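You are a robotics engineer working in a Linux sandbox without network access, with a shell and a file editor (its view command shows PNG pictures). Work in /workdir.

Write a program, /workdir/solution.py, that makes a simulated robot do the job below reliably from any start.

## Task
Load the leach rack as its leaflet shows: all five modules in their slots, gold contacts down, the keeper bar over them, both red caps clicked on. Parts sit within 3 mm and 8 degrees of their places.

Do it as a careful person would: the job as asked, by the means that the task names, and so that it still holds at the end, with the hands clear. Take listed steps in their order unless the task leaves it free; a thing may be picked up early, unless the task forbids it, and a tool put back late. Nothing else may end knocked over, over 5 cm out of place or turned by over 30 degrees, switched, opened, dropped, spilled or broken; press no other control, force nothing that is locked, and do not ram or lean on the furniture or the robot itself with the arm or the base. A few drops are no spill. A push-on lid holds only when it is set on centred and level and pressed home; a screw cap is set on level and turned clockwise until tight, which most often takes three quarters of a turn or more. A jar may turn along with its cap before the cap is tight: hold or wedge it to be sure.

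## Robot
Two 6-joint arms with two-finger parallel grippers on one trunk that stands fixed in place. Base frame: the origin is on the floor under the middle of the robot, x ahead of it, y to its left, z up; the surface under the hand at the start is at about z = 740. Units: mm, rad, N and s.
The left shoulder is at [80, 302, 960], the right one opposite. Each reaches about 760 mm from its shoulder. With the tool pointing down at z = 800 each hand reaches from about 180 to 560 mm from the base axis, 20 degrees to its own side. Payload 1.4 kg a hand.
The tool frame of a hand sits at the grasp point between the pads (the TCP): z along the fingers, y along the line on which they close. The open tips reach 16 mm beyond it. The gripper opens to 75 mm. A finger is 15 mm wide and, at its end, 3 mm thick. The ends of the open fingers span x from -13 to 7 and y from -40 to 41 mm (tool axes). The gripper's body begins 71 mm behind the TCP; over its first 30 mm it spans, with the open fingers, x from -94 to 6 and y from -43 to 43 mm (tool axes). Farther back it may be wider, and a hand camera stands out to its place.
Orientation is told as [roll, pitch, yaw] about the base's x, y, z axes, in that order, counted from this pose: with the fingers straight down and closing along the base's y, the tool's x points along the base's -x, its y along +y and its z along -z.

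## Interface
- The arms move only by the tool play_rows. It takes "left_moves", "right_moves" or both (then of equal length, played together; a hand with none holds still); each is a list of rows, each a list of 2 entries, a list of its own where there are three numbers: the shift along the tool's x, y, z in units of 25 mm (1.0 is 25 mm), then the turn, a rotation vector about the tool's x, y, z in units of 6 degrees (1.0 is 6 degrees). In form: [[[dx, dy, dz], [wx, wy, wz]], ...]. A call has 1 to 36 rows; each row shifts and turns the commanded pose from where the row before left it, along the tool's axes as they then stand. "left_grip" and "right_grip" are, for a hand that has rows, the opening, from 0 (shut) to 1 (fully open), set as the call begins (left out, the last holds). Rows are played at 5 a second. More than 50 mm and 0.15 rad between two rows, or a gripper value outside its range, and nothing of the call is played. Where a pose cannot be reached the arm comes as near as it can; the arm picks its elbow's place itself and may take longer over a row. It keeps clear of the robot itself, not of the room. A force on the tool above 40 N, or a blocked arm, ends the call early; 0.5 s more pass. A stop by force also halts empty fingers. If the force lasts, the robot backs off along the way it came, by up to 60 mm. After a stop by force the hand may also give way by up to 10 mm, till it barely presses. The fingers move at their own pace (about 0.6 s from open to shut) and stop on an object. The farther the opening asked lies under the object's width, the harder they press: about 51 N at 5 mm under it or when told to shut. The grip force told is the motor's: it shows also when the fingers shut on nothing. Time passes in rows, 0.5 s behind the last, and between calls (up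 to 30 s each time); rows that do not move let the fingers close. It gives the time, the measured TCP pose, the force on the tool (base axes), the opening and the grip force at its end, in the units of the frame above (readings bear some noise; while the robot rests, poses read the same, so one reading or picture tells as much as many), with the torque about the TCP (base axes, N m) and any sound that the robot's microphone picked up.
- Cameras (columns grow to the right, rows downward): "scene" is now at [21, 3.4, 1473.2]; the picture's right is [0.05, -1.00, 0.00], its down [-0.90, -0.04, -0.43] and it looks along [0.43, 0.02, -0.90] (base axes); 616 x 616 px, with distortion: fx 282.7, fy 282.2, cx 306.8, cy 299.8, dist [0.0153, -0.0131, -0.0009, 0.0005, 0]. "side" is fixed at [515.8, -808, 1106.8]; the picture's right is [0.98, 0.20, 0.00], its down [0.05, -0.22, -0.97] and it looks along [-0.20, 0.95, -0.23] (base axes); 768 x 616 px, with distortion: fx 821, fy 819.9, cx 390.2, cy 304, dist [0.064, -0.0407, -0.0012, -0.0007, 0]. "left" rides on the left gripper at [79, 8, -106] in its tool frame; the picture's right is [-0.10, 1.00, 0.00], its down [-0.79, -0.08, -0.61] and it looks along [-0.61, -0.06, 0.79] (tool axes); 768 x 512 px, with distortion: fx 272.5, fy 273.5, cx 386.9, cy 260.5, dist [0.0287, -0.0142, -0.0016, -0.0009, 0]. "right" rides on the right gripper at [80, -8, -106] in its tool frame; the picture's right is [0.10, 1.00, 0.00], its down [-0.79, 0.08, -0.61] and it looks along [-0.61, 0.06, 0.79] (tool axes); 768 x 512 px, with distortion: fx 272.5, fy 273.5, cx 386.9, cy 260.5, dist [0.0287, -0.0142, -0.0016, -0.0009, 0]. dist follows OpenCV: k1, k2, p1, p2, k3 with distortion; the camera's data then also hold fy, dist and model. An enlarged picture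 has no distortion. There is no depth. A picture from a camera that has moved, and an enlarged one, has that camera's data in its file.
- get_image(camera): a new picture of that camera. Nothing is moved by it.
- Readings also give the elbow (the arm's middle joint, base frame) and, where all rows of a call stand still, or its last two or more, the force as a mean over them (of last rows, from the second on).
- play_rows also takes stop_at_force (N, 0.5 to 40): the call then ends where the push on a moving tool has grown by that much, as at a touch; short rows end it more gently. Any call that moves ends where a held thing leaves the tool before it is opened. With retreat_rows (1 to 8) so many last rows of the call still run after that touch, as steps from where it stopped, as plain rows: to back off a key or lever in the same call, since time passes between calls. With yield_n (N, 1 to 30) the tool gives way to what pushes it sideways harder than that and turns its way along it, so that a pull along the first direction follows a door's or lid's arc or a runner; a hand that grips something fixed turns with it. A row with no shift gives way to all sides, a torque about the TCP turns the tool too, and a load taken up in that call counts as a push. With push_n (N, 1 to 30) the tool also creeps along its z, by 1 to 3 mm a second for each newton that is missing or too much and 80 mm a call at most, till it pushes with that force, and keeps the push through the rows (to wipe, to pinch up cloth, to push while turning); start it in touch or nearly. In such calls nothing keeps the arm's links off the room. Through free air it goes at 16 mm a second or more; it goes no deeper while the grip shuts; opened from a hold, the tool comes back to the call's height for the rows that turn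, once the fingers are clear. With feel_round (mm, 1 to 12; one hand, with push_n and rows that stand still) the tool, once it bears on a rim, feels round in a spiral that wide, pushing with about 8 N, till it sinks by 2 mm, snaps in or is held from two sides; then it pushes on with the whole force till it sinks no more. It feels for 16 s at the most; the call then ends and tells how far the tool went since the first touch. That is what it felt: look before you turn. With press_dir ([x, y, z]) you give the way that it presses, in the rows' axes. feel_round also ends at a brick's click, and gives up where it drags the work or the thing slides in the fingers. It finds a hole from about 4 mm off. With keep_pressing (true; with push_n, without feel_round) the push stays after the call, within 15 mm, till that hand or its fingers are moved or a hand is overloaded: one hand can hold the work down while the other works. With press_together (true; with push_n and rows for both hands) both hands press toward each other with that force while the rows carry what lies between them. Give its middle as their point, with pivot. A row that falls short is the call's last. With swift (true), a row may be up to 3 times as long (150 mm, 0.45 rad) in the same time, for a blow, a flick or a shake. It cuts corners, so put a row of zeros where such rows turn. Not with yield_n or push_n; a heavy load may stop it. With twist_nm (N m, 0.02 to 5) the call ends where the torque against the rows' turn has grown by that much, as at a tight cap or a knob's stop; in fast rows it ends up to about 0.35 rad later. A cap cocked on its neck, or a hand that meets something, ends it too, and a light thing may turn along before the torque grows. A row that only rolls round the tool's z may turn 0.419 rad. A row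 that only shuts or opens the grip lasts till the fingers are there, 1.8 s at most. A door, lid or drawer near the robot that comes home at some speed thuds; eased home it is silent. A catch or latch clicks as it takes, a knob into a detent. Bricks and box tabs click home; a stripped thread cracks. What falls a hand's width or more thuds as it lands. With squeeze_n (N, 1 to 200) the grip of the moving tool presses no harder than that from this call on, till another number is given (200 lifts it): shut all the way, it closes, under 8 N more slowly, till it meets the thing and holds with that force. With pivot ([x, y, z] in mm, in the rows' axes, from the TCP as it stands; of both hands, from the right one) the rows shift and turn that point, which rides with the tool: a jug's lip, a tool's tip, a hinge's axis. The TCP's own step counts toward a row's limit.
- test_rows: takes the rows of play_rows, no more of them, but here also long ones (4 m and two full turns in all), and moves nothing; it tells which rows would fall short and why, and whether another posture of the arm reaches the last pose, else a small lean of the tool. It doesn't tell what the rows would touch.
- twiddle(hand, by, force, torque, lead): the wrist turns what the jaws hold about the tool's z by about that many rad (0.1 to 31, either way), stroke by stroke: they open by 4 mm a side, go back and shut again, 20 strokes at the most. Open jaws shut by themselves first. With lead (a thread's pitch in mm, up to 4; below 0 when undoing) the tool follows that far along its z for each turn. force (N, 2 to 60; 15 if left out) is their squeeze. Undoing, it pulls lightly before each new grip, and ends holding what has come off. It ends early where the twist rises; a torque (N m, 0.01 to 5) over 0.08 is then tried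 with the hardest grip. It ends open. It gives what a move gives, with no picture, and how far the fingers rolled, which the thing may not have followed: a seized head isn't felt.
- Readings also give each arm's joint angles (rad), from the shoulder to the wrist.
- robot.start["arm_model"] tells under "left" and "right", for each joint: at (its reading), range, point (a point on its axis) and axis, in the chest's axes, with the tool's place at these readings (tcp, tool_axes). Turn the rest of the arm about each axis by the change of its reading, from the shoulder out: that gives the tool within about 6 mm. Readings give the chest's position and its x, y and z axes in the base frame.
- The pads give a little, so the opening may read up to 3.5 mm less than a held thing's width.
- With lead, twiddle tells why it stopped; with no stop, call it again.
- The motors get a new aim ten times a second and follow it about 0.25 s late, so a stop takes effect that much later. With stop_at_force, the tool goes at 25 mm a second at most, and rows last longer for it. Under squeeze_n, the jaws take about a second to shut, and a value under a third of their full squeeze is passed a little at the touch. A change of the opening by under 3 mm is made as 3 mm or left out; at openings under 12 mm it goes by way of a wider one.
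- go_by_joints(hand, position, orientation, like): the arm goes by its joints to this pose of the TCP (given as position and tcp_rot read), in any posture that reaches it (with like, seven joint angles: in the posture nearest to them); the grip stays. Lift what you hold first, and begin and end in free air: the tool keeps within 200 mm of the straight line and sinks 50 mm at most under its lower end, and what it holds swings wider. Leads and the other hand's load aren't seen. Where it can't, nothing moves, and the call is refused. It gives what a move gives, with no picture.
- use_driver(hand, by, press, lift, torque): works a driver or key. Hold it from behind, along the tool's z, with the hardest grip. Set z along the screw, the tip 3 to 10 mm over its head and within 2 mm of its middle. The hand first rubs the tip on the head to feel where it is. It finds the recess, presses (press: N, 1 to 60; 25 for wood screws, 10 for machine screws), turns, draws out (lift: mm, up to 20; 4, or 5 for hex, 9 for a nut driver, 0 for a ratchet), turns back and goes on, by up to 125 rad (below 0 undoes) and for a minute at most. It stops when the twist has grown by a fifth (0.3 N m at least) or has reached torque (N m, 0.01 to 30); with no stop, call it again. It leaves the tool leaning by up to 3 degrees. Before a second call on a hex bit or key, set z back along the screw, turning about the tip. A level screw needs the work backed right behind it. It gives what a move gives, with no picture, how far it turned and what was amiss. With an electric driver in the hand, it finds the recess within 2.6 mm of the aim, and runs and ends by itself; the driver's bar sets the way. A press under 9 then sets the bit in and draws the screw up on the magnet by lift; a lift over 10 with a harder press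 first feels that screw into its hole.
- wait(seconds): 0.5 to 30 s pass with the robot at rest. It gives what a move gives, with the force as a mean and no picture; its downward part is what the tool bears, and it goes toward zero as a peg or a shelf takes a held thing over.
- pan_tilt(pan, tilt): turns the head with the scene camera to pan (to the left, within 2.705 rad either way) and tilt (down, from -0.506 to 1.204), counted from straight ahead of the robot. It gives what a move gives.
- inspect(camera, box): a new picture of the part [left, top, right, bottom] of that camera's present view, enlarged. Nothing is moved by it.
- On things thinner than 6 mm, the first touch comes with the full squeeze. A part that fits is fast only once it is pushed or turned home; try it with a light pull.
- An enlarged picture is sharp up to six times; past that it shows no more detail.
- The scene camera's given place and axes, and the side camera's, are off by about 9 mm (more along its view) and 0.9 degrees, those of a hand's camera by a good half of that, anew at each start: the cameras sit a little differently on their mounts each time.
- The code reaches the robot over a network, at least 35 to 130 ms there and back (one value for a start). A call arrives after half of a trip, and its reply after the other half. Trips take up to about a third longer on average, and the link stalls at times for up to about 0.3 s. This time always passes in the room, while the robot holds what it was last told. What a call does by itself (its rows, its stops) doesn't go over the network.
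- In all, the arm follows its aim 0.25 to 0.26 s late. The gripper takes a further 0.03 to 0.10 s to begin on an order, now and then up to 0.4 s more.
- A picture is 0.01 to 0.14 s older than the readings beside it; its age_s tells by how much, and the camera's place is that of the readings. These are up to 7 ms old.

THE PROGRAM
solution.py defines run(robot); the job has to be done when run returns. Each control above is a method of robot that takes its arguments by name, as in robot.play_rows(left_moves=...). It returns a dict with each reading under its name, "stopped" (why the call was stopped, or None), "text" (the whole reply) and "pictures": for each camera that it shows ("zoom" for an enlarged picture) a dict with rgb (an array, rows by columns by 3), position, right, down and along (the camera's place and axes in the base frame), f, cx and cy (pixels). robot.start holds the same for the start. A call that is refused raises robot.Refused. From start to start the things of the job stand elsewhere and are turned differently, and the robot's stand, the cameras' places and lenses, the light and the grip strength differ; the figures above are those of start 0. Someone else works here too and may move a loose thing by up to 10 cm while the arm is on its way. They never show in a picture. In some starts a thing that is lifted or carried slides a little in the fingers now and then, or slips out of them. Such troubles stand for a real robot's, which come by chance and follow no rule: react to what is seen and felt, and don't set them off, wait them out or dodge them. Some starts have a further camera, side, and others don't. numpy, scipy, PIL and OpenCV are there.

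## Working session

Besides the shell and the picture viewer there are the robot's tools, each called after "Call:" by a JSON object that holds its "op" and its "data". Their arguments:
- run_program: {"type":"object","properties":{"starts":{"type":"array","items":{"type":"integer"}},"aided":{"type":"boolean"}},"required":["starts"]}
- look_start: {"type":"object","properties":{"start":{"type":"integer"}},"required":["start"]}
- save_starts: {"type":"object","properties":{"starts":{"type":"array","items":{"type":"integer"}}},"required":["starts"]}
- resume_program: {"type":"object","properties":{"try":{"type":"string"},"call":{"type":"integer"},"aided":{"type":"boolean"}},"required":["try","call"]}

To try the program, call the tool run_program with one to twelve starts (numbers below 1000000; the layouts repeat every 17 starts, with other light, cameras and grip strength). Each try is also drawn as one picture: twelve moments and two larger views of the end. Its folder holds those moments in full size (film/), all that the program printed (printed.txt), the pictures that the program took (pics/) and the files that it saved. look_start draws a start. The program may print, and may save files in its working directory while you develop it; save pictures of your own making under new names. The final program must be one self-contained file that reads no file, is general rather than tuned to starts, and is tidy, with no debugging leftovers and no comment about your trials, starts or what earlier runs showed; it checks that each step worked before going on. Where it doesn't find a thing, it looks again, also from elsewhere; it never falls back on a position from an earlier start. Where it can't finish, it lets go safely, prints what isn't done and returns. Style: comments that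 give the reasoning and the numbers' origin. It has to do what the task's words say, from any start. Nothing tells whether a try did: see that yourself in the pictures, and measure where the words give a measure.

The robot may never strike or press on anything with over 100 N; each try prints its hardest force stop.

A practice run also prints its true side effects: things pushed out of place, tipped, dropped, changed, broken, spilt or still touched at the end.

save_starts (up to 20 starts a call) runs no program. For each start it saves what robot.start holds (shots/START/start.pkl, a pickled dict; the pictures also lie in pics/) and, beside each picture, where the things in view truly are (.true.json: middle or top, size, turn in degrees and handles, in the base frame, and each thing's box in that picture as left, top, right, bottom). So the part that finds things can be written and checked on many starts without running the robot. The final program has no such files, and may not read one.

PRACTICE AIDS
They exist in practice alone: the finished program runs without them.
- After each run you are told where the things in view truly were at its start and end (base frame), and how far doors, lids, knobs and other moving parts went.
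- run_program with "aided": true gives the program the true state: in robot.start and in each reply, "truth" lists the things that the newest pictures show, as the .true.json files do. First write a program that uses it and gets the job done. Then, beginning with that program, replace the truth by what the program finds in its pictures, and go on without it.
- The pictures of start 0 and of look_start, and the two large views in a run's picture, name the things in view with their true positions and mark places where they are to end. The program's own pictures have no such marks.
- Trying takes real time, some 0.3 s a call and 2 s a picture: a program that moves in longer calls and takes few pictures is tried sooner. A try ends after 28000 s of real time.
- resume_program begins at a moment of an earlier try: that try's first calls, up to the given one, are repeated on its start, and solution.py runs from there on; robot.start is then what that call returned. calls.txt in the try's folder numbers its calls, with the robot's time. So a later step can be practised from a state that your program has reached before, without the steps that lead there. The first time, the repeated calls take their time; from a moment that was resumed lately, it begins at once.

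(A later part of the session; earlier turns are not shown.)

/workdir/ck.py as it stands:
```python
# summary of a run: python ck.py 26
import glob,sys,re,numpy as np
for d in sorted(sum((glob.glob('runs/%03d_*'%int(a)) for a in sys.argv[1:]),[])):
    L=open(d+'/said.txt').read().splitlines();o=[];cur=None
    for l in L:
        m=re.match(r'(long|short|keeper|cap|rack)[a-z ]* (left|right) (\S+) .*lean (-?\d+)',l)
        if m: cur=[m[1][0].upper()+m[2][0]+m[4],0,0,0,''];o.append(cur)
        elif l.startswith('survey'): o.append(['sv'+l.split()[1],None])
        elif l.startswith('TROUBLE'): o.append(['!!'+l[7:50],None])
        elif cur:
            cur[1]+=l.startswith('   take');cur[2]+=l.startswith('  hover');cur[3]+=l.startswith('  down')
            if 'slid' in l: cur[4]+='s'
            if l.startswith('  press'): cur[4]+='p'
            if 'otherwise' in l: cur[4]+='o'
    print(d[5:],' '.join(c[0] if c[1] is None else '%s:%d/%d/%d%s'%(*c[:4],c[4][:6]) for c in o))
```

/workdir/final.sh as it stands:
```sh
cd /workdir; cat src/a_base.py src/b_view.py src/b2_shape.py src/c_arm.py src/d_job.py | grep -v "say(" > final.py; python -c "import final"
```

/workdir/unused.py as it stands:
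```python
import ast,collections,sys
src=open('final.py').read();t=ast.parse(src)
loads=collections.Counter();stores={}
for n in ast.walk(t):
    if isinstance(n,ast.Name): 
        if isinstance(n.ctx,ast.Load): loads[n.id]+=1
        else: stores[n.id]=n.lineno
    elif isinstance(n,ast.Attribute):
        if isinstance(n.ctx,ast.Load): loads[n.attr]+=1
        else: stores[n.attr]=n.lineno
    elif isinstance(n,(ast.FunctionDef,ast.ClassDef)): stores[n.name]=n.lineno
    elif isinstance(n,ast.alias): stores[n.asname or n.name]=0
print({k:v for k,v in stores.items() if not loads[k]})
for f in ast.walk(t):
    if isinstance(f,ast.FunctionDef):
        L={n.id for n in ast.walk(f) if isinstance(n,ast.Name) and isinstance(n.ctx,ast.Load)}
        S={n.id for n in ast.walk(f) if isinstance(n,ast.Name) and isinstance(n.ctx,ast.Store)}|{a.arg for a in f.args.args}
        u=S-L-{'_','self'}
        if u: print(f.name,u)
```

```bash
cd /workdir && python ck.py 29 | tail -40; sh final.sh && wc -l final.py && python unused.py; sed -n 1,330p final.py
```

```text
029_start200 sv2 Lr22:4/3/1 Ll22:2/3/1 Ll12:2/2/1 Sr12:2/2/1 Sr12:2/3/1 Kr12:2/3/1 Cr22:2/3/1p Cl12:2/3/1pp
029_start201 sv2 Lr22:2/3/1 Lr22:2/4/1 Lr32:3/2/1s Sr12:3/2/1 Sr12:2/3/1 Kr12:2/2/1 Cr22:3/2/1p Cr12:4/2/1pp
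029_start202 sv2 Ll22:2/2/1 Ll12:2/3/1 Ll12:2/2/1 Sl32:2/4/2s Sr32:2/6/1 Kr32:3/2/1 Cl22:2/2/1p Cl12:3/4/1p
029_start203 sv2 Ll12:2/3/1 Ll12:2/3/1 Ll12:2/2/1 Sr12:2/2/1 Sr12:2/2/1 Kr12:2/3/1 Cl22:2/2/1p Cr12:3/3/1p
029_start204 sv2 Ll12:4/3/1 Ll12:2/2/1 Ll12:2/4/1 Sl22:3/4/1s Sr22:2/4/1 Kl12:2/2/1ss Cl22:3/4/1p Cl12:2/2/1p
029_start205 sv2 Lr32:3/2/1 Lr32:4/2/1s Ll32:2/2/1 Sr22:2/2/1 Sr22:2/3/1 Kr22:4/5/1 Cr32:3/2/1p Cr32:0/0/0o Cr32:2/0/0 sv2 Cr12:0/0/0o Cr-22:0/0/0o Cr-22:4/0/0 sv2 Cr12:2/2/1p
029_start206 sv2 Lr32:3/2/1 Ll22:3/2/1 Ll22:2/2/1 Sr22:2/2/1 Sr12:2/2/1 Kr12:2/2/1 Cr22:2/3/1p Cr12:3/2/1p
029_start207 sv2 Rl22:2/0/0 Ll42:2/2/1s Ll22:2/4/1 Ll22:2/3/1 Sr42:3/4/1 Sr32:2/5/2 Rl22:2/0/0 Kr32:2/5/1 Cl42:4/3/2sp Cr42:5/4/1p
029_start208 sv2 Ll22:3/3/1p Ll22:2/4/1 Ll12:3/4/1 Sr22:3/3/1 Sr22:2/2/1 Kr22:2/7/1 Cl32:3/2/1sp Cr12:3/3/1p
029_start209 sv2 Lr32:2/4/1 Lr32:5/2/1s Ll32:2/4/1 Sr22:2/3/1 Sr22:2/2/1 Kr22:2/3/1 Cr32:2/3/1p Cr12:2/2/1p
029_start210 sv2 Lr22:2/3/1 Lr22:2/2/1 Ll22:2/2/1 Sr12:3/2/1 Sr12:3/2/1 Kr12:2/2/1 Cr22:2/2/1p Cr12:2/2/1p
029_start211 sv2 Lr22:3/5/1 Ll22:2/2/1 Ll12:3/2/1 Sr12:2/2/1 Sr12:2/2/1 Kr12:2/2/1 Cr12:2/4/1p Cl22:4/3/1pp
1475 final.py
{'run': 1465, '__init__': 916, '_': 1079}
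"""Load the leach rack in the leaflet's order: three long modules, two short ones, the keeper bar, two caps.

The arms' readings are off by millimetres and degrees, and a slot leaves about one millimetre, so
all is done by sight. Models of the parts are fitted to the edges in the pictures. Looks at the
rack first tie arms and cameras together. Then each part is found by its colour, measured from
near by, gripped, held over its seat until the cameras agree that it is in line, and let down.
After each step the scene camera counts what sits in the rack, and the first empty seat is next.

Lengths are in mm and angles in rad, unless they are multiplied by DEG.
"""
import collections
import contextlib
import functools
import itertools
import re

import cv2
import numpy as np
from scipy.optimize import least_squares
from scipy.spatial import ConvexHull
from scipy.spatial.transform import Rotation

DEG = np.pi / 180
X, Y, Z = np.eye(3)


class Trouble(Exception):
    """A step that cannot be finished; the text says what is amiss."""


# ---------------------------------------------------------------- poses (4 x 4, mm)

def rot(vector):
    return cv2.Rodrigues(np.asarray(vector, float))[0]


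def rotvec(matrix):
    return Rotation.from_matrix(matrix).as_rotvec()


def frame(position=(0, 0, 0), rotation=None):
    pose = np.eye(4)
    pose[:3, 3] = position
    if rotation is not None:
        pose[:3, :3] = rotation
    return pose


def level(position, yaw):
    return frame(position, rot(Z * yaw))


def inverse(pose):
    return frame(-pose[:3, :3].T @ pose[:3, 3], pose[:3, :3].T)


def apply(pose, points):
    return np.asarray(points, float) @ pose[:3, :3].T + pose[:3, 3]


def shifted(pose, shift):
    return frame(shift) @ pose


def nudged(pose, step):
    """The pose after a shift step[:3] and a turn step[3:] in its own axes."""
    return pose @ frame(step[:3], rot(step[3:]))


def gap(a, b):
    """The step that takes pose a to pose b."""
    step = inverse(a) @ b
    return np.r_[step[:3, 3], rotvec(step[:3, :3])]


def yaw_of(pose):
    return np.arctan2(pose[1, 0], pose[0, 0])


def unit(vectors):
    return vectors / np.linalg.norm(vectors, axis=-1, keepdims=True)


def pointing_down(yaw, lean):
    """Tool axes; a lean below zero tips the wrist toward the hand camera's side."""
    return rot(Z * yaw) @ np.diag([-1.0, 1.0, -1.0]) @ rot(Y * lean)


# ---------------------------------------------------------------- pictures

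def given_pose(picture):
    axes = np.array([picture["right"], picture["down"], picture["along"]]).T
    return frame(picture["position"], Rotation.from_matrix(axes).as_matrix())


class View:
    """A picture with its lens, the best known pose of its camera, and the hand that is in the way."""

    def __init__(self, picture, pose, hiding=()):
        self.hiding = list(hiding)
        self.rgb = picture["rgb"].astype(np.float32)
        self.size = np.array(self.rgb.shape[1::-1])
        self.focal = np.array([picture["f"], picture.get("fy", picture["f"])], float)
        self.centre = np.array([picture["cx"], picture["cy"]], float)
        self.dist = np.array(picture.get("dist", np.zeros(5)), float)
        self.pose = pose
        self.tints = {}

    def tinted(self, tint):
        if tint not in self.tints:
            self.tints[tint] = tint(cv2.GaussianBlur(self.rgb, (0, 0), 0.8)).astype(np.float32)
        return self.tints[tint]

    @property
    def eye(self):
        return self.pose[:3, 3]

    def pixels(self, points, pose=None):
        pose = self.pose if pose is None else pose
        local = (np.asarray(points, float) - pose[:3, 3]) @ pose[:3, :3]
        depth = np.maximum(local[..., 2], 1.0)
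        x, y = local[..., 0] / depth, local[..., 1] / depth
        k1, k2, p1, p2, k3 = self.dist
        r = np.minimum(x * x + y * y, 3.5)      # the lens model holds only inside the picture
        radial = 1 + r * (k1 + r * (k2 + r * k3))
        bent = np.stack([x * radial + 2 * p1 * x * y + p2 * (r + 2 * x * x),
                         y * radial + 2 * p2 * x * y + p1 * (r + 2 * y * y)], -1)
        return bent * self.focal + self.centre

    def on_plane(self, pixels, z):
        """Where the rays through these pixels reach height z."""
        lens = np.array([[self.focal[0], 0, self.centre[0]], [0, self.focal[1], self.centre[1]], [0, 0, 1]])
        flat = cv2.undistortPoints(np.asarray(pixels, float).reshape(-1, 1, 2), lens, self.dist)[:, 0]
        rays = np.c_[flat, np.ones(len(flat))] @ self.pose[:3, :3].T
        return self.eye + rays * ((z - self.eye[2]) / np.minimum(rays[:, 2], -1e-3))[:, None]

    def inside(self, pixels, margin=2):
        return np.all((pixels > margin) & (pixels < self.size - 1 - margin), axis=-1)

    def scale(self, points):
        """Pixels to a millimetre at these points."""
        return self.focal[0] / np.maximum((np.asarray(points) - self.eye) @ self.pose[:3, 2], 1.0)

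    def normals(self, points, directions, pose=None):
        """Pixels of points on edges, and the edges' normals in the picture."""
        pixels = self.pixels(points, pose)
        along = unit(self.pixels(points + 0.1 * directions, pose) - pixels + 1e-12)
        return pixels, np.c_[along[:, 1], -along[:, 0]]


def sample(image, pixels):
    flat = pixels.reshape(-1, 2).astype(np.float32)
    padded = np.vstack([flat, np.zeros((1000 - len(flat) % 1000, 2), np.float32)])     # remap wants a grid
    values = cv2.remap(image, padded.reshape(-1, 1000, 2), None, cv2.INTER_LINEAR,
                       borderMode=cv2.BORDER_REPLICATE)
    return values.reshape((-1,) + image.shape[2:])[:len(flat)].reshape(pixels.shape[:-1] + image.shape[2:])


def steepest_rise(image, pixels, normals, reach):
    """Along each normal, the place where the image rises most, and by how much in a pixel."""
    steps = np.arange(-reach - 0.5, reach + 0.51, 0.5)
    profile = sample(image, pixels[:, None] + normals[:, None] * steps[:, None])
    rise = profile[:, 2:] - profile[:, :-2]
    best = np.clip(rise.argmax(1), 1, rise.shape[1] - 2)
    before, peak, after = (rise[np.arange(len(rise)), best + k] for k in (-1, 0, 1))
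    between = np.clip(0.5 * (before - after) / np.minimum(before - 2 * peak + after, -1e-6), -1, 1)
    return pixels + normals * (steps[1:-1][best] + 0.5 * between)[:, None], peak


# ---------------------------------------------------------------- hand camera against its fingers

# The hand cameras as designed (tool frame); the true mounts differ by some millimetres.
MOUNTS = {"left": frame([79.66, 7.98, -106.26], rot([-0.4968, -0.5475, 1.60134])),
          "right": frame([79.47, -7.68, -106.93], rot([-0.53363, -0.4838, 1.41516]))}

# Edges of the fingers that the hand camera sees, measured in its pictures: both ends as
# (x, distance from the pad's face, z), the finger that has the edge (0 both, 1 the plain one,
# 2 the one with the toothed rail), the side on which the background lies, and the sample count.
FINGER_EDGES = [((7.0, 2.84, 14.03), (7.06, 6.57, -7.21), 0, 1, 8),
                ((7.27, 7.13, -12.03), (7.32, 20.02, -42.99), 0, 1, 14),
                ((1.07, 0.24, 15.53), (-5.1, 0.15, 14.71), 0, -1, 3),
                ((-7.96, -0.12, 10.96), (-35.25, 1.25, -19.78), 0, -1, 12),
                ((3.01, 24.68, -62.82), (-24.01, 24.38, -62.97), 1, 1, 10),
                ((5.96, 24.19, -57.98), (5.75, 24.36, -66.98), 2, 1, 4),
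                ((1.98, 25.31, -69.63), (-15.04, 25.3, -69.62), 2, 1, 6),
                ((7.89, -27.0, -64.73), (7.74, -17.0, -64.63), 2, 1, 5),
                ((6.39, 0.62, 15.26), (4.39, 0.02, 15.26), 0, -1, 1)]
FULL_OPENING = 75.0


def find_mount(side, views):
    """The hand camera's pose in the tool frame, from the outline of the open fingers."""
    points, directions = [], []
    for (start, end, owner, sense, count), finger in itertools.product(FINGER_EDGES, (-1, 1)):
        if owner in (0, 1 if (finger < 0) == (side == "left") else 2):
            line = np.linspace(start, end, 2 * count + 1)[1::2]
            points.append((line + Y * FULL_OPENING / 2) * [1, finger, 1])
            directions += [unit(np.subtract(end, start) * [1, finger, 1]) * sense * finger] * count
    points, directions = np.vstack(points), np.array(directions)

    # Over several pictures the background averages out, while the dark fingers stay.
    view = views[0]
    mean = np.mean([each.rgb for each in views], axis=0)
    grey = cv2.cvtColor(mean, cv2.COLOR_RGB2GRAY)
    soft = cv2.GaussianBlur(np.log(grey + 15), (0, 0), 2.5)
    slope = np.dstack([cv2.Sobel(soft, -1, 1, 0), cv2.Sobel(soft, -1, 0, 1)]) / 8
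    shifts = np.array(list(itertools.product(np.arange(-18, 18.1, 1.5), repeat=3)))
    normals = view.normals(points, directions, MOUNTS[side])[1]
    tried = view.pixels(points - shifts[:, None], MOUNTS[side])
    score = np.clip((sample(slope, tried) * normals).sum(-1), -0.02, 0.05).mean(1)
    score -= 0.03 * sample(np.log(grey + 15) + mean.std(-1) / 8, tried - 4 * normals).mean(1)

    def mount(x):
        return frame(MOUNTS[side][:3, 3] + x[:3], rot(x[3:]) @ MOUNTS[side][:3, :3])

    x = np.r_[shifts[score.argmax()], 0, 0, 0]
    grey = cv2.GaussianBlur(grey, (0, 0), 0.7)
    for reach in (8, 6, 4, 2.5):
        pixels, normals = view.normals(points, directions, mount(x))
        edges, rise = steepest_rise(grey, pixels, normals, reach)

        def misfit(x):
            across = ((view.pixels(points, mount(x)) - edges) * normals).sum(1)
            return np.r_[across[rise > 4] / (reach / 8), x[:3] / 6, x[3:] / 0.005]

        x = least_squares(misfit, x, loss="cauchy").x
    return mount(x)


# ---------------------------------------------------------------- shapes, and fitting them to pictures

class Solid:
    """A convex body, given by its corners."""

    def __init__(self, corners):
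        self.corners = np.asarray(corners, float)
        hull = ConvexHull(self.corners)
        self.planes = np.unique(hull.equations.round(6), axis=0)
        self.edges = []
        for face, (simplex, neighbours) in enumerate(zip(hull.simplices, hull.neighbors)):
            for k, other in enumerate(neighbours):
                normals = hull.equations[[face, other], :3]
                if other > face and normals[0] @ normals[1] < 0.9999:
                    self.edges.append((*self.corners[np.delete(simplex, k)], normals))
        self.wire = np.vstack([self.corners] + [spaced(a, b, 5) for a, b, _ in self.edges])

    def outline(self, eye, spacing):
        """Points of the silhouette and its directions, such that View.normals point outward."""
        points, directions = [], []
        for a, b, normals in self.edges:
            facing = normals @ (eye - a)
            if facing[0] * facing[1] < 0:
                line = spaced(a, b, spacing)
                points.append(line)
                directions += [unit(b - a) * np.sign(np.cross(b - a, a - eye) @ normals.sum(0))] * len(line)
        return np.vstack(points), np.array(directions)

    def blocks(self, eye, points, margin, depth=1.0):
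        """Whether the body, grown by margin, lies on the rays from the eye to depth times as far as the points."""
        room = margin - self.planes[:, :3] @ eye - self.planes[:, 3]
        rate = (points - eye) @ self.planes[:, :3].T + 1e-9
        enters = np.where(rate < 0, room / rate, 0).max(1)
        leaves = np.where(rate > 0, room / rate, depth).min(1)
        return (enters > 0) & (enters < np.minimum(leaves, depth))

    def distance(self, points):
        """A lower bound of the points' least distance from the body; below zero inside."""
        return (points @ self.planes[:, :3].T + self.planes[:, 3]).max(1).min()


def spaced(a, b, spacing):
    count = int(np.linalg.norm(b - a) / spacing) + 1
    return np.linspace(a, b, 2 * count + 1)[1::2]


def rim(length, width, radius, z=0.0, at=(0, 0)):
    """Corners of a rounded rectangle, counterclockwise."""
    corners = []
    for k, (sx, sy) in enumerate([(1, 1), (-1, 1), (-1, -1), (1, -1)]):
        for angle in (k + np.linspace(0, 1, 6 if radius else 1)) * np.pi / 2:
            corners.append([at[0] + sx * (length / 2 - radius) + radius * np.cos(angle),
                            at[1] + sy * (width / 2 - radius) + radius * np.sin(angle), z])
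    corners = np.array(corners)
    return corners[np.linalg.norm(corners - np.roll(corners, 1, 0), axis=1) > 1e-6]


def block(length, width, low, high, radius=0.0, at=(0, 0)):
    return Solid(np.vstack([rim(length, width, radius, z, at) for z in (low, high)]))


def rod(width, low, high, at=(0, 0)):
    return block(width, width, low, high, width / 2, at)


def curve(corners, spacing):
    """Points and directions along a closed line on a face that looks up; outward if counterclockwise."""
    legs = [(spaced(a, b, spacing), unit(a - b)) for a, b in zip(corners, np.roll(corners, -1, 0))]
    return np.vstack([line for line, _ in legs]), np.vstack([[way] * len(line) for line, way in legs])


class Shape:
    """A thing's bodies, and what tells it from its surroundings in a picture.

    tint makes an image that is higher on the thing than beside it. The thing is fitted by the
    silhouette of its faces (all bodies unless told) and by the closed curves on its top, sampled
    every spacing mm. It is looked for among patches of that image, each kind given by its level
    and least width. ways is the number of turns about z in which it looks the same.
    """

    def __init__(self, name, solids, tint=None, faces=None, curves=(), spacing=2.5, patches=(), ways=2):
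        self.name, self.solids, self.tint, self.curves = name, solids, tint, curves
        self.spacing, self.patches, self.ways, self.round = spacing, patches, ways, ways > 2
        self.faces = solids if faces is None else faces
        self.corners = np.vstack([solid.corners for solid in solids])
        self.wire = np.vstack([solid.wire for solid in solids])
        self.size = np.ptp(self.corners, axis=0)

    def outline(self, view, pose, others):
        """Points of the outline that this view should show, and their directions (the thing's axes)."""
        eye = apply(inverse(pose), view.eye)
        pieces = []
        for face in self.faces:
            points, directions = face.outline(eye, self.spacing)
            free = np.ones(len(points), bool)
            for other in self.faces:
                if other is not face:
                    free &= ~other.blocks(eye, points, 0.5, depth=3)
            pieces.append((points[free], directions[free]))
        for points, directions in self.curves:
            free = np.ones(len(points), bool)
```

```bash
cd /workdir && sed -n 330,720p final.py
```

```text
            free = np.ones(len(points), bool)
            for solid in self.solids:
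                free &= ~solid.blocks(eye, points + Z * 0.7, 0.5)
            pieces.append((points[free], directions[free]))
        points, directions = (np.vstack(part) for part in zip(*pieces))
        world = apply(pose, points)
        free = view.inside(view.pixels(world), 4)
        for shape, place in [*others, *view.hiding]:
            back = inverse(place)
            for solid in shape.solids:
                free &= ~solid.blocks(apply(back, view.eye), apply(back, world), 0.6)
        return points[free], directions[free]


def clearance(a, pose_a, b, pose_b):
    """About the least distance between two shapes."""
    a_in_b = inverse(pose_b) @ pose_a
    wire_a, wire_b = apply(a_in_b, a.wire), apply(inverse(a_in_b), b.wire)
    return min([solid.distance(wire_a) for solid in b.solids] + [solid.distance(wire_b) for solid in a.solids])


def search(shape, pose, view, others, steps, blur):
    """Of the poses these steps away, the one whose outline lies best on edges in the view."""
    points, directions = shape.outline(view, pose, others)
    if len(points) < 8:
        return pose
    points, directions = points[::len(points) // 120 + 1], directions[::len(points) // 120 + 1]
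    blur = max(blur * view.scale(pose[:3, 3]), 1.0)
    soft = cv2.GaussianBlur(view.tinted(shape.tint), (0, 0), blur)
    normals = view.normals(apply(pose, points), directions @ pose[:3, :3].T)[1]
    moved = Rotation.from_rotvec(steps[:, 3:]).as_matrix() @ points.T + steps[:, :3, None]
    pixels = view.pixels(apply(pose, moved.transpose(0, 2, 1)))
    drop = sample(soft, pixels - normals * blur) - sample(soft, pixels + normals * blur)
    # The root counts many faint edges for more than a few strong ones.
    return nudged(pose, steps[(np.sign(drop) * np.sqrt(np.abs(drop))).mean(1).argmax()])


def grid(**spans):
    """All steps with x, y, z, roll, pitch or yaw = (limit, pitch of the grid)."""
    axes = [np.arange(-round(spans[name][0] / spans[name][1]), round(spans[name][0] / spans[name][1]) + 1)
            * spans[name][1] if name in spans else [0.0] for name in ("x", "y", "z", "roll", "pitch", "yaw")]
    return np.stack(np.meshgrid(*axes, indexing="ij"), -1).reshape(-1, 6)


def spread(shift, turn):
    """Standard deviations of a pose along (mm) and about (degrees) its own axes."""
    return np.r_[np.broadcast_to(shift, 3), np.broadcast_to(turn, 3) * DEG]


class Fit:
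    """A shape's pose from its edges in some views, held to the prior where they tell nothing.

    share is the part of the expected outline that was found in each view.
    """

    def __init__(self, shape, prior, prior_doubt, views, others=(), start=None, reaches=(3.0, 1.5, 0.8)):
        self.pose = prior if start is None else start
        for reach in reaches:
            edges = [self.edges(shape, view, others, reach) for view in views]
            for _ in range(4):
                information = np.diag(prior_doubt ** -2.0)
                pull = information @ gap(self.pose, prior)
                self.share = []
                for view, (points, found, normals, strong) in zip(views, edges):
                    world = apply(self.pose, points)
                    pixels, scale = view.pixels(world), view.scale(world)
                    off = ((found - pixels) * normals).sum(1) / scale
                    rates = np.stack([((view.pixels(world + 0.01 * axis) - pixels) * normals).sum(1)
                                      for axis in self.pose[:3, :3].T], 1) / (0.01 * scale[:, None])
                    rows = np.c_[rates, np.cross(points, rates)]
                    noise = np.hypot(0.15, 0.4 / scale)
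                    # Neighbouring points err alike, so a view counts as a dozen readings at most.
                    weight = strong / (1 + (off / np.maximum(noise, reach / 3)) ** 2) ** 2
                    weight *= min(1, 12 / max(len(points), 1)) / noise ** 2
                    # Sheen and shadow shrink or swell a whole outline by some 0.3 mm; that part of
                    # the misfit is taken out, lest it be read as distance.
                    swell = weight / (weight.sum() + 0.3 ** -2)
                    rows, off = rows - swell @ rows, off - swell @ off
                    information += rows.T @ (rows * weight[:, None])
                    pull += rows.T @ (weight * off)
                    self.share.append(np.sum(strong & (np.abs(off) < np.hypot(0.5, 1.7 / scale)))
                                      / max(len(points), 12))
                self.pose = nudged(self.pose, np.linalg.solve(information, pull))

    def edges(self, shape, view, others, reach):
        points, directions = shape.outline(view, self.pose, others)
        pixels, normals = view.normals(apply(self.pose, points), directions @ self.pose[:3, :3].T)
        if not len(points):
            return points, pixels, normals, np.zeros(0, bool)
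        image = view.tinted(shape.tint)
        scale = view.scale(self.pose[:3, 3])
        found, _ = steepest_rise(-image, pixels, normals, max(reach * scale, 2.0))
        across = normals * max(0.5 * scale, 1.5)
        drop = sample(image, found - across) - sample(image, found + across)
        return points, found, normals, drop > 1


# Tints are scaled so that a drop of 1 across an edge is well above the grain.
def brightness(rgb):
    grey = rgb.mean(-1)
    return grey / (0.08 * np.percentile(grey, 90))


def darkness(rgb):
    return -brightness(rgb)


def greenness(rgb):
    return (rgb[..., 1] - rgb[..., 2]) / (rgb.mean(-1) + 25) / 0.07


def blueness(rgb):
    return (rgb[..., 2] - rgb[..., 1]) / (rgb.mean(-1) + 25) / 0.06


def redness(rgb):
    return (rgb[..., 0] - rgb[..., 1]) / (rgb.mean(-1) + 25) / 0.15


# The kit's sizes in mm, measured in the cameras' pictures. Each part's frame has its origin in
# the middle of its underside and x along its length.
PLATE_Z = 756.0     # the top at about 740, plus the board and the rack's plate of 8 mm each
HOLES = [(x, y) for x in (-33, -11, 11, 33) for y in (-48, -16, 16, 48)]
POST_X, SHOULDER_Z, PIN_TIP_Z, SOCKET_Z = 68.0, 31.0, 48.5, 14.0
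LONG_SLOTS, SHORT_SLOTS = (-44, 0, 44), (-22, 22)

RACK = Shape("rack",
             [block(156, 152, -8, 0, 8)]
             + [block(12, 13, 0, SOCKET_Z, at=(x, side * y))
                for slots, y in ((LONG_SLOTS, 65), (SHORT_SLOTS, 32)) for x in slots for side in (-1, 1)]
             + [rod(width, 0, top, (side * POST_X, 0))
                for width, top in ((12, SHOULDER_Z), (6, PIN_TIP_Z)) for side in (-1, 1)],
             brightness, faces=[],
             curves=[curve(rim(156, 152, 8), 4)]
             + [curve(rim(8, 8, 4, at=hole)[::-2], 4) for hole in HOLES],
             patches=[(8, 20), (10, 20)])
LONG = Shape("long module", [block(133.3, 3, 0, 30)], greenness, faces=[block(133.3, 1.3, 0, 30)],
             patches=[(2, 0), (3.5, 0)])
SHORT = Shape("short module", [block(67.6, 3, 0, 30)], blueness, faces=[block(67.6, 1.2, 3, 30)], spacing=1.5,
              patches=[(1.2, 0), (2, 0), (3, 0)])
BAR = Shape("keeper bar", [block(156, 22, 0, 8, 4), block(50, 12, 8, 28, 2)], blueness,
            curves=[curve(rim(7, 7, 3.5, 8, (side * POST_X, 0))[::-1], 2) for side in (-1, 1)],
            patches=[(3, 9), (5, 9), (9, 9)])
CAP = Shape("cap", [Solid(np.vstack([rim(width, width, width / 2, z)
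                                     for width, z in ((14.6, 0), (15.6, 1), (15.6, 15), (14, 16))]))],
            redness, spacing=1.5, patches=[(3, 6)], ways=12)
# A cap that has fallen over: on its side with the hole toward -x, or with the hole up.
CAP_MIDDLE = Z * 7.9
CAP_ON_SIDE, CAP_HOLE_UP = (
    Shape("cap", [Solid(apply(frame(CAP_MIDDLE, rot(Y * turn * DEG)), CAP.corners - CAP_MIDDLE))],
          redness, spacing=1.5, ways=ways) for turn, ways in ((90, 1), (180, 12)))
BOARD = Shape("board", [block(270, 540, -8, 0)], darkness, faces=[], curves=[curve(rim(270, 540, 0), 8)])
STAND = Shape("robot's stand", [block(270, 900, 700, 875, at=(35, 0))])     # in the base frame
TABLE = Shape("table", [block(700, 900, -16, -8)])      # in the board's frame, as is the next
# Where things that are not part of the job may be: clothes beside the board, the leaflet's slope behind it.
MARGINS = Shape("margins", [block(500, 200, -8, 45, at=(0, side * 390)) for side in (-1, 1)]
                + [Solid([[x, y, z] for x, z in ((185, 45), (330, 45), (330, 265)) for y in (-250, 250)])])
HOLDERS = {module: Shape("holders", [block(13, 12, 0, 11, at=(side * (module.size[0] / 2 - 1.7), 0))
                                     for side in (-1, 1)]) for module in (LONG, SHORT)}


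@functools.lru_cache(None)
def gripper(opening):
    """Fingers, body, wrist and camera in the tool frame (see FINGER_EDGES and the robot's data)."""
    camera = apply(frame([79, 0, -106], rot(-Y * 38 * DEG)), block(32, 46, -30, 5).corners)
    solids = [block(100, 86, -110, -71, at=(-44, 0)), rod(70, -200, -110, (-44, 0)),
              Solid(camera), block(70, 20, -135, -100, at=(30, 0))]
    # A finger's sections from its end up: z, x of its back, thickness.
    sections = [(15.5, -6, 2.8), (-9, -26, 6.8), (-43, -58, 20), (-71, -84, 25)]
    for finger, piece in itertools.product((-1, 1), (sections[:2], sections[1:])):
        solids.append(Solid([[x, finger * (opening / 2 + y), z] for z, back, thick in piece
                             for x, y in ((7, 0), (7, thick), (back, 0), (back, thick / 2))]))
    return Shape("gripper", solids)


# ---------------------------------------------------------------- arms

JOINTS = [0, 1, 3, 4, 5, 6]     # the third of the seven listed joints is a dummy


class Chain:
    """Kinematics of one arm, from the start's arm_model."""

    def __init__(self, model, chest):
        self.zero = np.array(model["at"])[JOINTS]
        self.low, self.high = np.array(model["range"])[JOINTS].T
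        self.low[2] = 0.2       # keeps the elbow from straightening, where the arm's aim is ill defined
        self.points = apply(chest, np.array(model["point"])[JOINTS])
        self.axes = unit(np.array(model["axis"])[JOINTS]) @ chest[:3, :3].T
        self.tool = chest @ frame(model["tcp"], Rotation.from_matrix(np.array(model["tool_axes"]).T).as_matrix())

    def links(self, q):
        """The tool's pose, and a point on each joint's axis with that axis."""
        pose, points, axes = np.eye(4), [], []
        for point, axis, angle in zip(self.points, self.axes, q - self.zero):
            points.append(pose[:3, :3] @ point + pose[:3, 3])
            axes.append(pose[:3, :3] @ axis)
            turn = rot(axis * angle)
            pose = pose @ frame(point - turn @ point, turn)
        return pose @ self.tool, np.array(points), np.array(axes)

    def pose(self, q):
        return self.links(q)[0]

    def jacobian(self, q):
        pose, points, axes = self.links(q)
        return pose, np.vstack([np.cross(axes, pose[:3, 3] - points).T, axes.T])

    def solve(self, goal, q):
        """Joint angles for that pose by damped steps from q, and the error left in mm."""
        weight, left = np.array([1, 1, 1, 200, 200, 200.0]), np.inf
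        for _ in range(40):
            pose, jacobian = self.jacobian(q)
            error = np.r_[goal[:3, 3] - pose[:3, 3], rotvec(goal[:3, :3] @ pose[:3, :3].T)] * weight
            before, left = left, np.linalg.norm(error)
            if left < 0.005 or left > 0.99 * before:       # there, or up against a joint's limit
                break
            jacobian *= weight[:, None]
            step = np.linalg.solve(jacobian.T @ jacobian + np.eye(6) * (1 + 5 * left), jacobian.T @ error)
            q = np.clip(q + step * min(1, 0.4 / np.abs(step).max()), self.low, self.high)
        return q, left


# A joint comes to rest this far short of its aim (rad), on the side that it came from.
FRICTION_LAG = np.array([0.005, 0.018, 0.009, 0.009, 0.009, 0.007])
STIFFNESS = np.array([80, 80, 80, 10, 10, 10.0])    # N m per rad, from the joints' give under a push
ROW_MM, ROW_RAD = 40.0, 0.13    # under the limits of a row, 50 mm and 0.15 rad


class Link:
    """The robot's controls, with a count of the sounds heard and the sides whose commanded pose is uncertain."""

    def __init__(self, robot):
        self.robot = robot
        self.sounds, self.out_of_step = collections.Counter(), set()

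    def call(self, control, **arguments):
        reply = getattr(self.robot, control)(**arguments)
        for line in reply.get("text", "").splitlines():
            if line.startswith("heard"):
                self.sounds.update(re.findall(r"\w+", line))
        return reply

    def picture(self, camera, box=None):
        if box is None:
            return self.call("get_image", camera=camera)["pictures"][camera]
        return self.call("inspect", camera=camera, box=box)["pictures"]["zoom"]


class Arm:
    """One arm. Poses are true ones: the motors' angles plus offsets found with the hand camera."""

    def __init__(self, link, side):
        self.link, self.side = link, side
        self.sign = 1 if side == "left" else -1
        start = link.robot.start
        chest = frame(start["chest position"], Rotation.from_matrix(np.array(start["chest axes"]).T).as_matrix())
        self.chain = Chain(start["arm_model"][side], chest)
        self.offsets = np.zeros(6)
        self.mount = MOUNTS[side]
        self.lens = View(start["pictures"][side], self.mount)
        self.lag = {1: FRICTION_LAG.copy(), -1: -FRICTION_LAG}      # by the side a joint comes from
        self.take_reading(start)
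        self.wanted, self.aim, self.sides = self.motors, self.motors, np.ones(6)
        self.command = self.chain.pose(self.aim)

    def take_reading(self, reply):
        self.reply = reply
        turn = Rotation.from_euler("xyz", reply[self.side + "_tcp_rot"]).as_matrix() @ pointing_down(0, 0)
        read = frame(reply[self.side + "_position"], turn)
        self.motors = self.chain.solve(read, np.array(reply[self.side + "_joint angles"])[JOINTS])[0]
        self.opening = reply[self.side + "_grip_width"]

    @property
    def pose(self):
        return self.chain.pose(self.motors + self.offsets)

    @property
    def hand(self):
        return gripper(round(self.opening)), self.pose

    def angles(self, goal):
        """Motor angles that truly put the tool there."""
        q, error = self.chain.solve(goal, self.chain.zero)
        if error > 3:
            q, error = self.chain.solve(goal, self.motors + self.offsets)
        if error > 3:
            raise Trouble(f"the {self.side} arm does not reach {goal[:3, 3].round()}")
        return q - self.offsets

    def play(self, aims, opening=None, **options):
        """Play rows through these motor angles; long legs are cut into rows of allowed length."""
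        rows = []
        for aim in aims:
            count = 1
            while True:
                poses = [self.command] + [self.chain.pose(q) for q in np.linspace(self.aim, aim, count + 1)[1:]]
                steps = np.array([gap(a, b) for a, b in zip(poses, poses[1:])])
                excess = max(np.linalg.norm(steps[:, :3], axis=1).max() / ROW_MM,
                             np.linalg.norm(steps[:, 3:], axis=1).max() / ROW_RAD)
                if excess <= 1:
                    break
                count = int(count * excess) + 1
            rows += [[list(step[:3] / 25), list(step[3:] / (6 * DEG))] for step in steps]
            self.aim, self.command = np.array(aim), poses[-1]
        if opening is not None:
            options[self.side + "_grip"] = opening / FULL_OPENING
        for first in range(0, len(rows), 36):
            self.take_reading(self.link.call("play_rows", **{self.side + "_moves": rows[first:first + 36]}, **options))
            if self.reply["stopped"]:
                self.wanted = self.aim = self.motors
                self.command = self.chain.pose(self.aim)
                self.link.out_of_step.update(("left", "right"))
                return False
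        return True

    def get_in_step(self):
        """Rows are steps from the commanded pose, which a stop leaves uncertain in both arms; this sets it anew."""
        if self.side in self.link.out_of_step:
            turn = Rotation.from_matrix(self.command[:3, :3] @ pointing_down(0, 0).T)
            try:
                self.take_reading(self.link.call(
                    "go_by_joints", hand=self.side, position=list(self.command[:3, 3]),
                    orientation=list(turn.as_euler("xyz")), like=list(np.insert(self.aim, 2, 0))))
            except self.link.robot.Refused:
                return      # the learnt lags take up the few millimetres that are left
            if not self.reply["stopped"]:
                self.link.out_of_step.remove(self.side)

    def follow(self, path, opening=None, **options):
        """Go through these motor angles, aiming beyond each by the lag that friction will cause."""
        aims, last = [], self.wanted
        for q in path:
            sides = np.where(np.abs(q - last) > 0.002, np.sign(last - q), self.sides)
            if (sides != self.sides).any():
                self.sides = sides
                aims.append(last - self.lags())
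            aims.append(q - self.lags())
            last = q
        self.wanted = last
        if not self.play(aims + aims[-1:], opening, **options):
            raise Trouble(f"the {self.side} arm was stopped: {self.reply['stopped']}")

    def lags(self):
        return np.where(self.sides > 0, self.lag[1], self.lag[-1])

    def grip(self, opening, **options):
        self.play([self.aim], opening, **options)

    def line(self, start, shift, count):
        """Motor angles along a straight shift from the angles start, in count legs."""
        pose, path = self.chain.pose(start + self.offsets), [start + self.offsets]
        for part in np.arange(1, count + 1) / count:
            path.append(self.chain.solve(shifted(pose, shift * part), path[-1])[0])
        return [q - self.offsets for q in path[1:]]

    def slide(self, shift, step=12.0, **options):
        self.follow(self.line(self.wanted, shift, int(np.linalg.norm(shift) / step) + 1), **options)

    def crossing(self, end, height):
        """Motor angles for the way up to that height, across, and down to the angles end."""
        def raised(q):
            rise = height - self.chain.pose(q + self.offsets)[2, 3]
            return [q] + (self.line(q, Z * rise, int(rise / 20) + 1) if rise > 1 else [])

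        up, down = raised(self.wanted), raised(end)
        count = int(np.abs(down[-1] - up[-1]).max() / 0.1) + 2
        across = [raised(q)[-1] for q in np.linspace(up[-1], down[-1], count)[1:-1]]
        return up[1:] + across + down[::-1]

    def approach(self, goal, run_up=30.0, height=None, opening=None):
        """Come down on the goal so that every joint arrives on the move and from a known side."""
        end = self.angles(goal)
        lead = self.line(end, Z * run_up, 1)[0] - end
        # Joints that a plain descent hardly turns get a run of their own, early in the descent.
        extra = np.where(lead < -0.002, -1, 1) * np.maximum(FRICTION_LAG + 0.016 - np.abs(lead), 0)
        top = end + lead + extra
        height = height or self.chain.pose(top + self.offsets)[2, 3]
        self.follow(self.crossing(top, height)
                    + [end + lead * 2 / 3 + extra / 2, end + lead / 3 + extra / 6, end], opening)
        for side in (1, -1):
            self.lag[side] += np.where(self.sides == side, 0.3 * np.clip(self.motors - end, -0.01, 0.01), 0)

    def press(self, force):
        """Aim so far beyond the present pose that the joints' springs push straight down with this force."""
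        jacobian = self.chain.jacobian(self.wanted + self.offsets)[1]
        give = -force * jacobian[2] / 1000 / STIFFNESS
        if not self.play([self.wanted - self.lags() + give] * 2):
            raise Trouble(f"the {self.side} arm was stopped: {self.reply['stopped']}")

    def picture(self, points=None):
```

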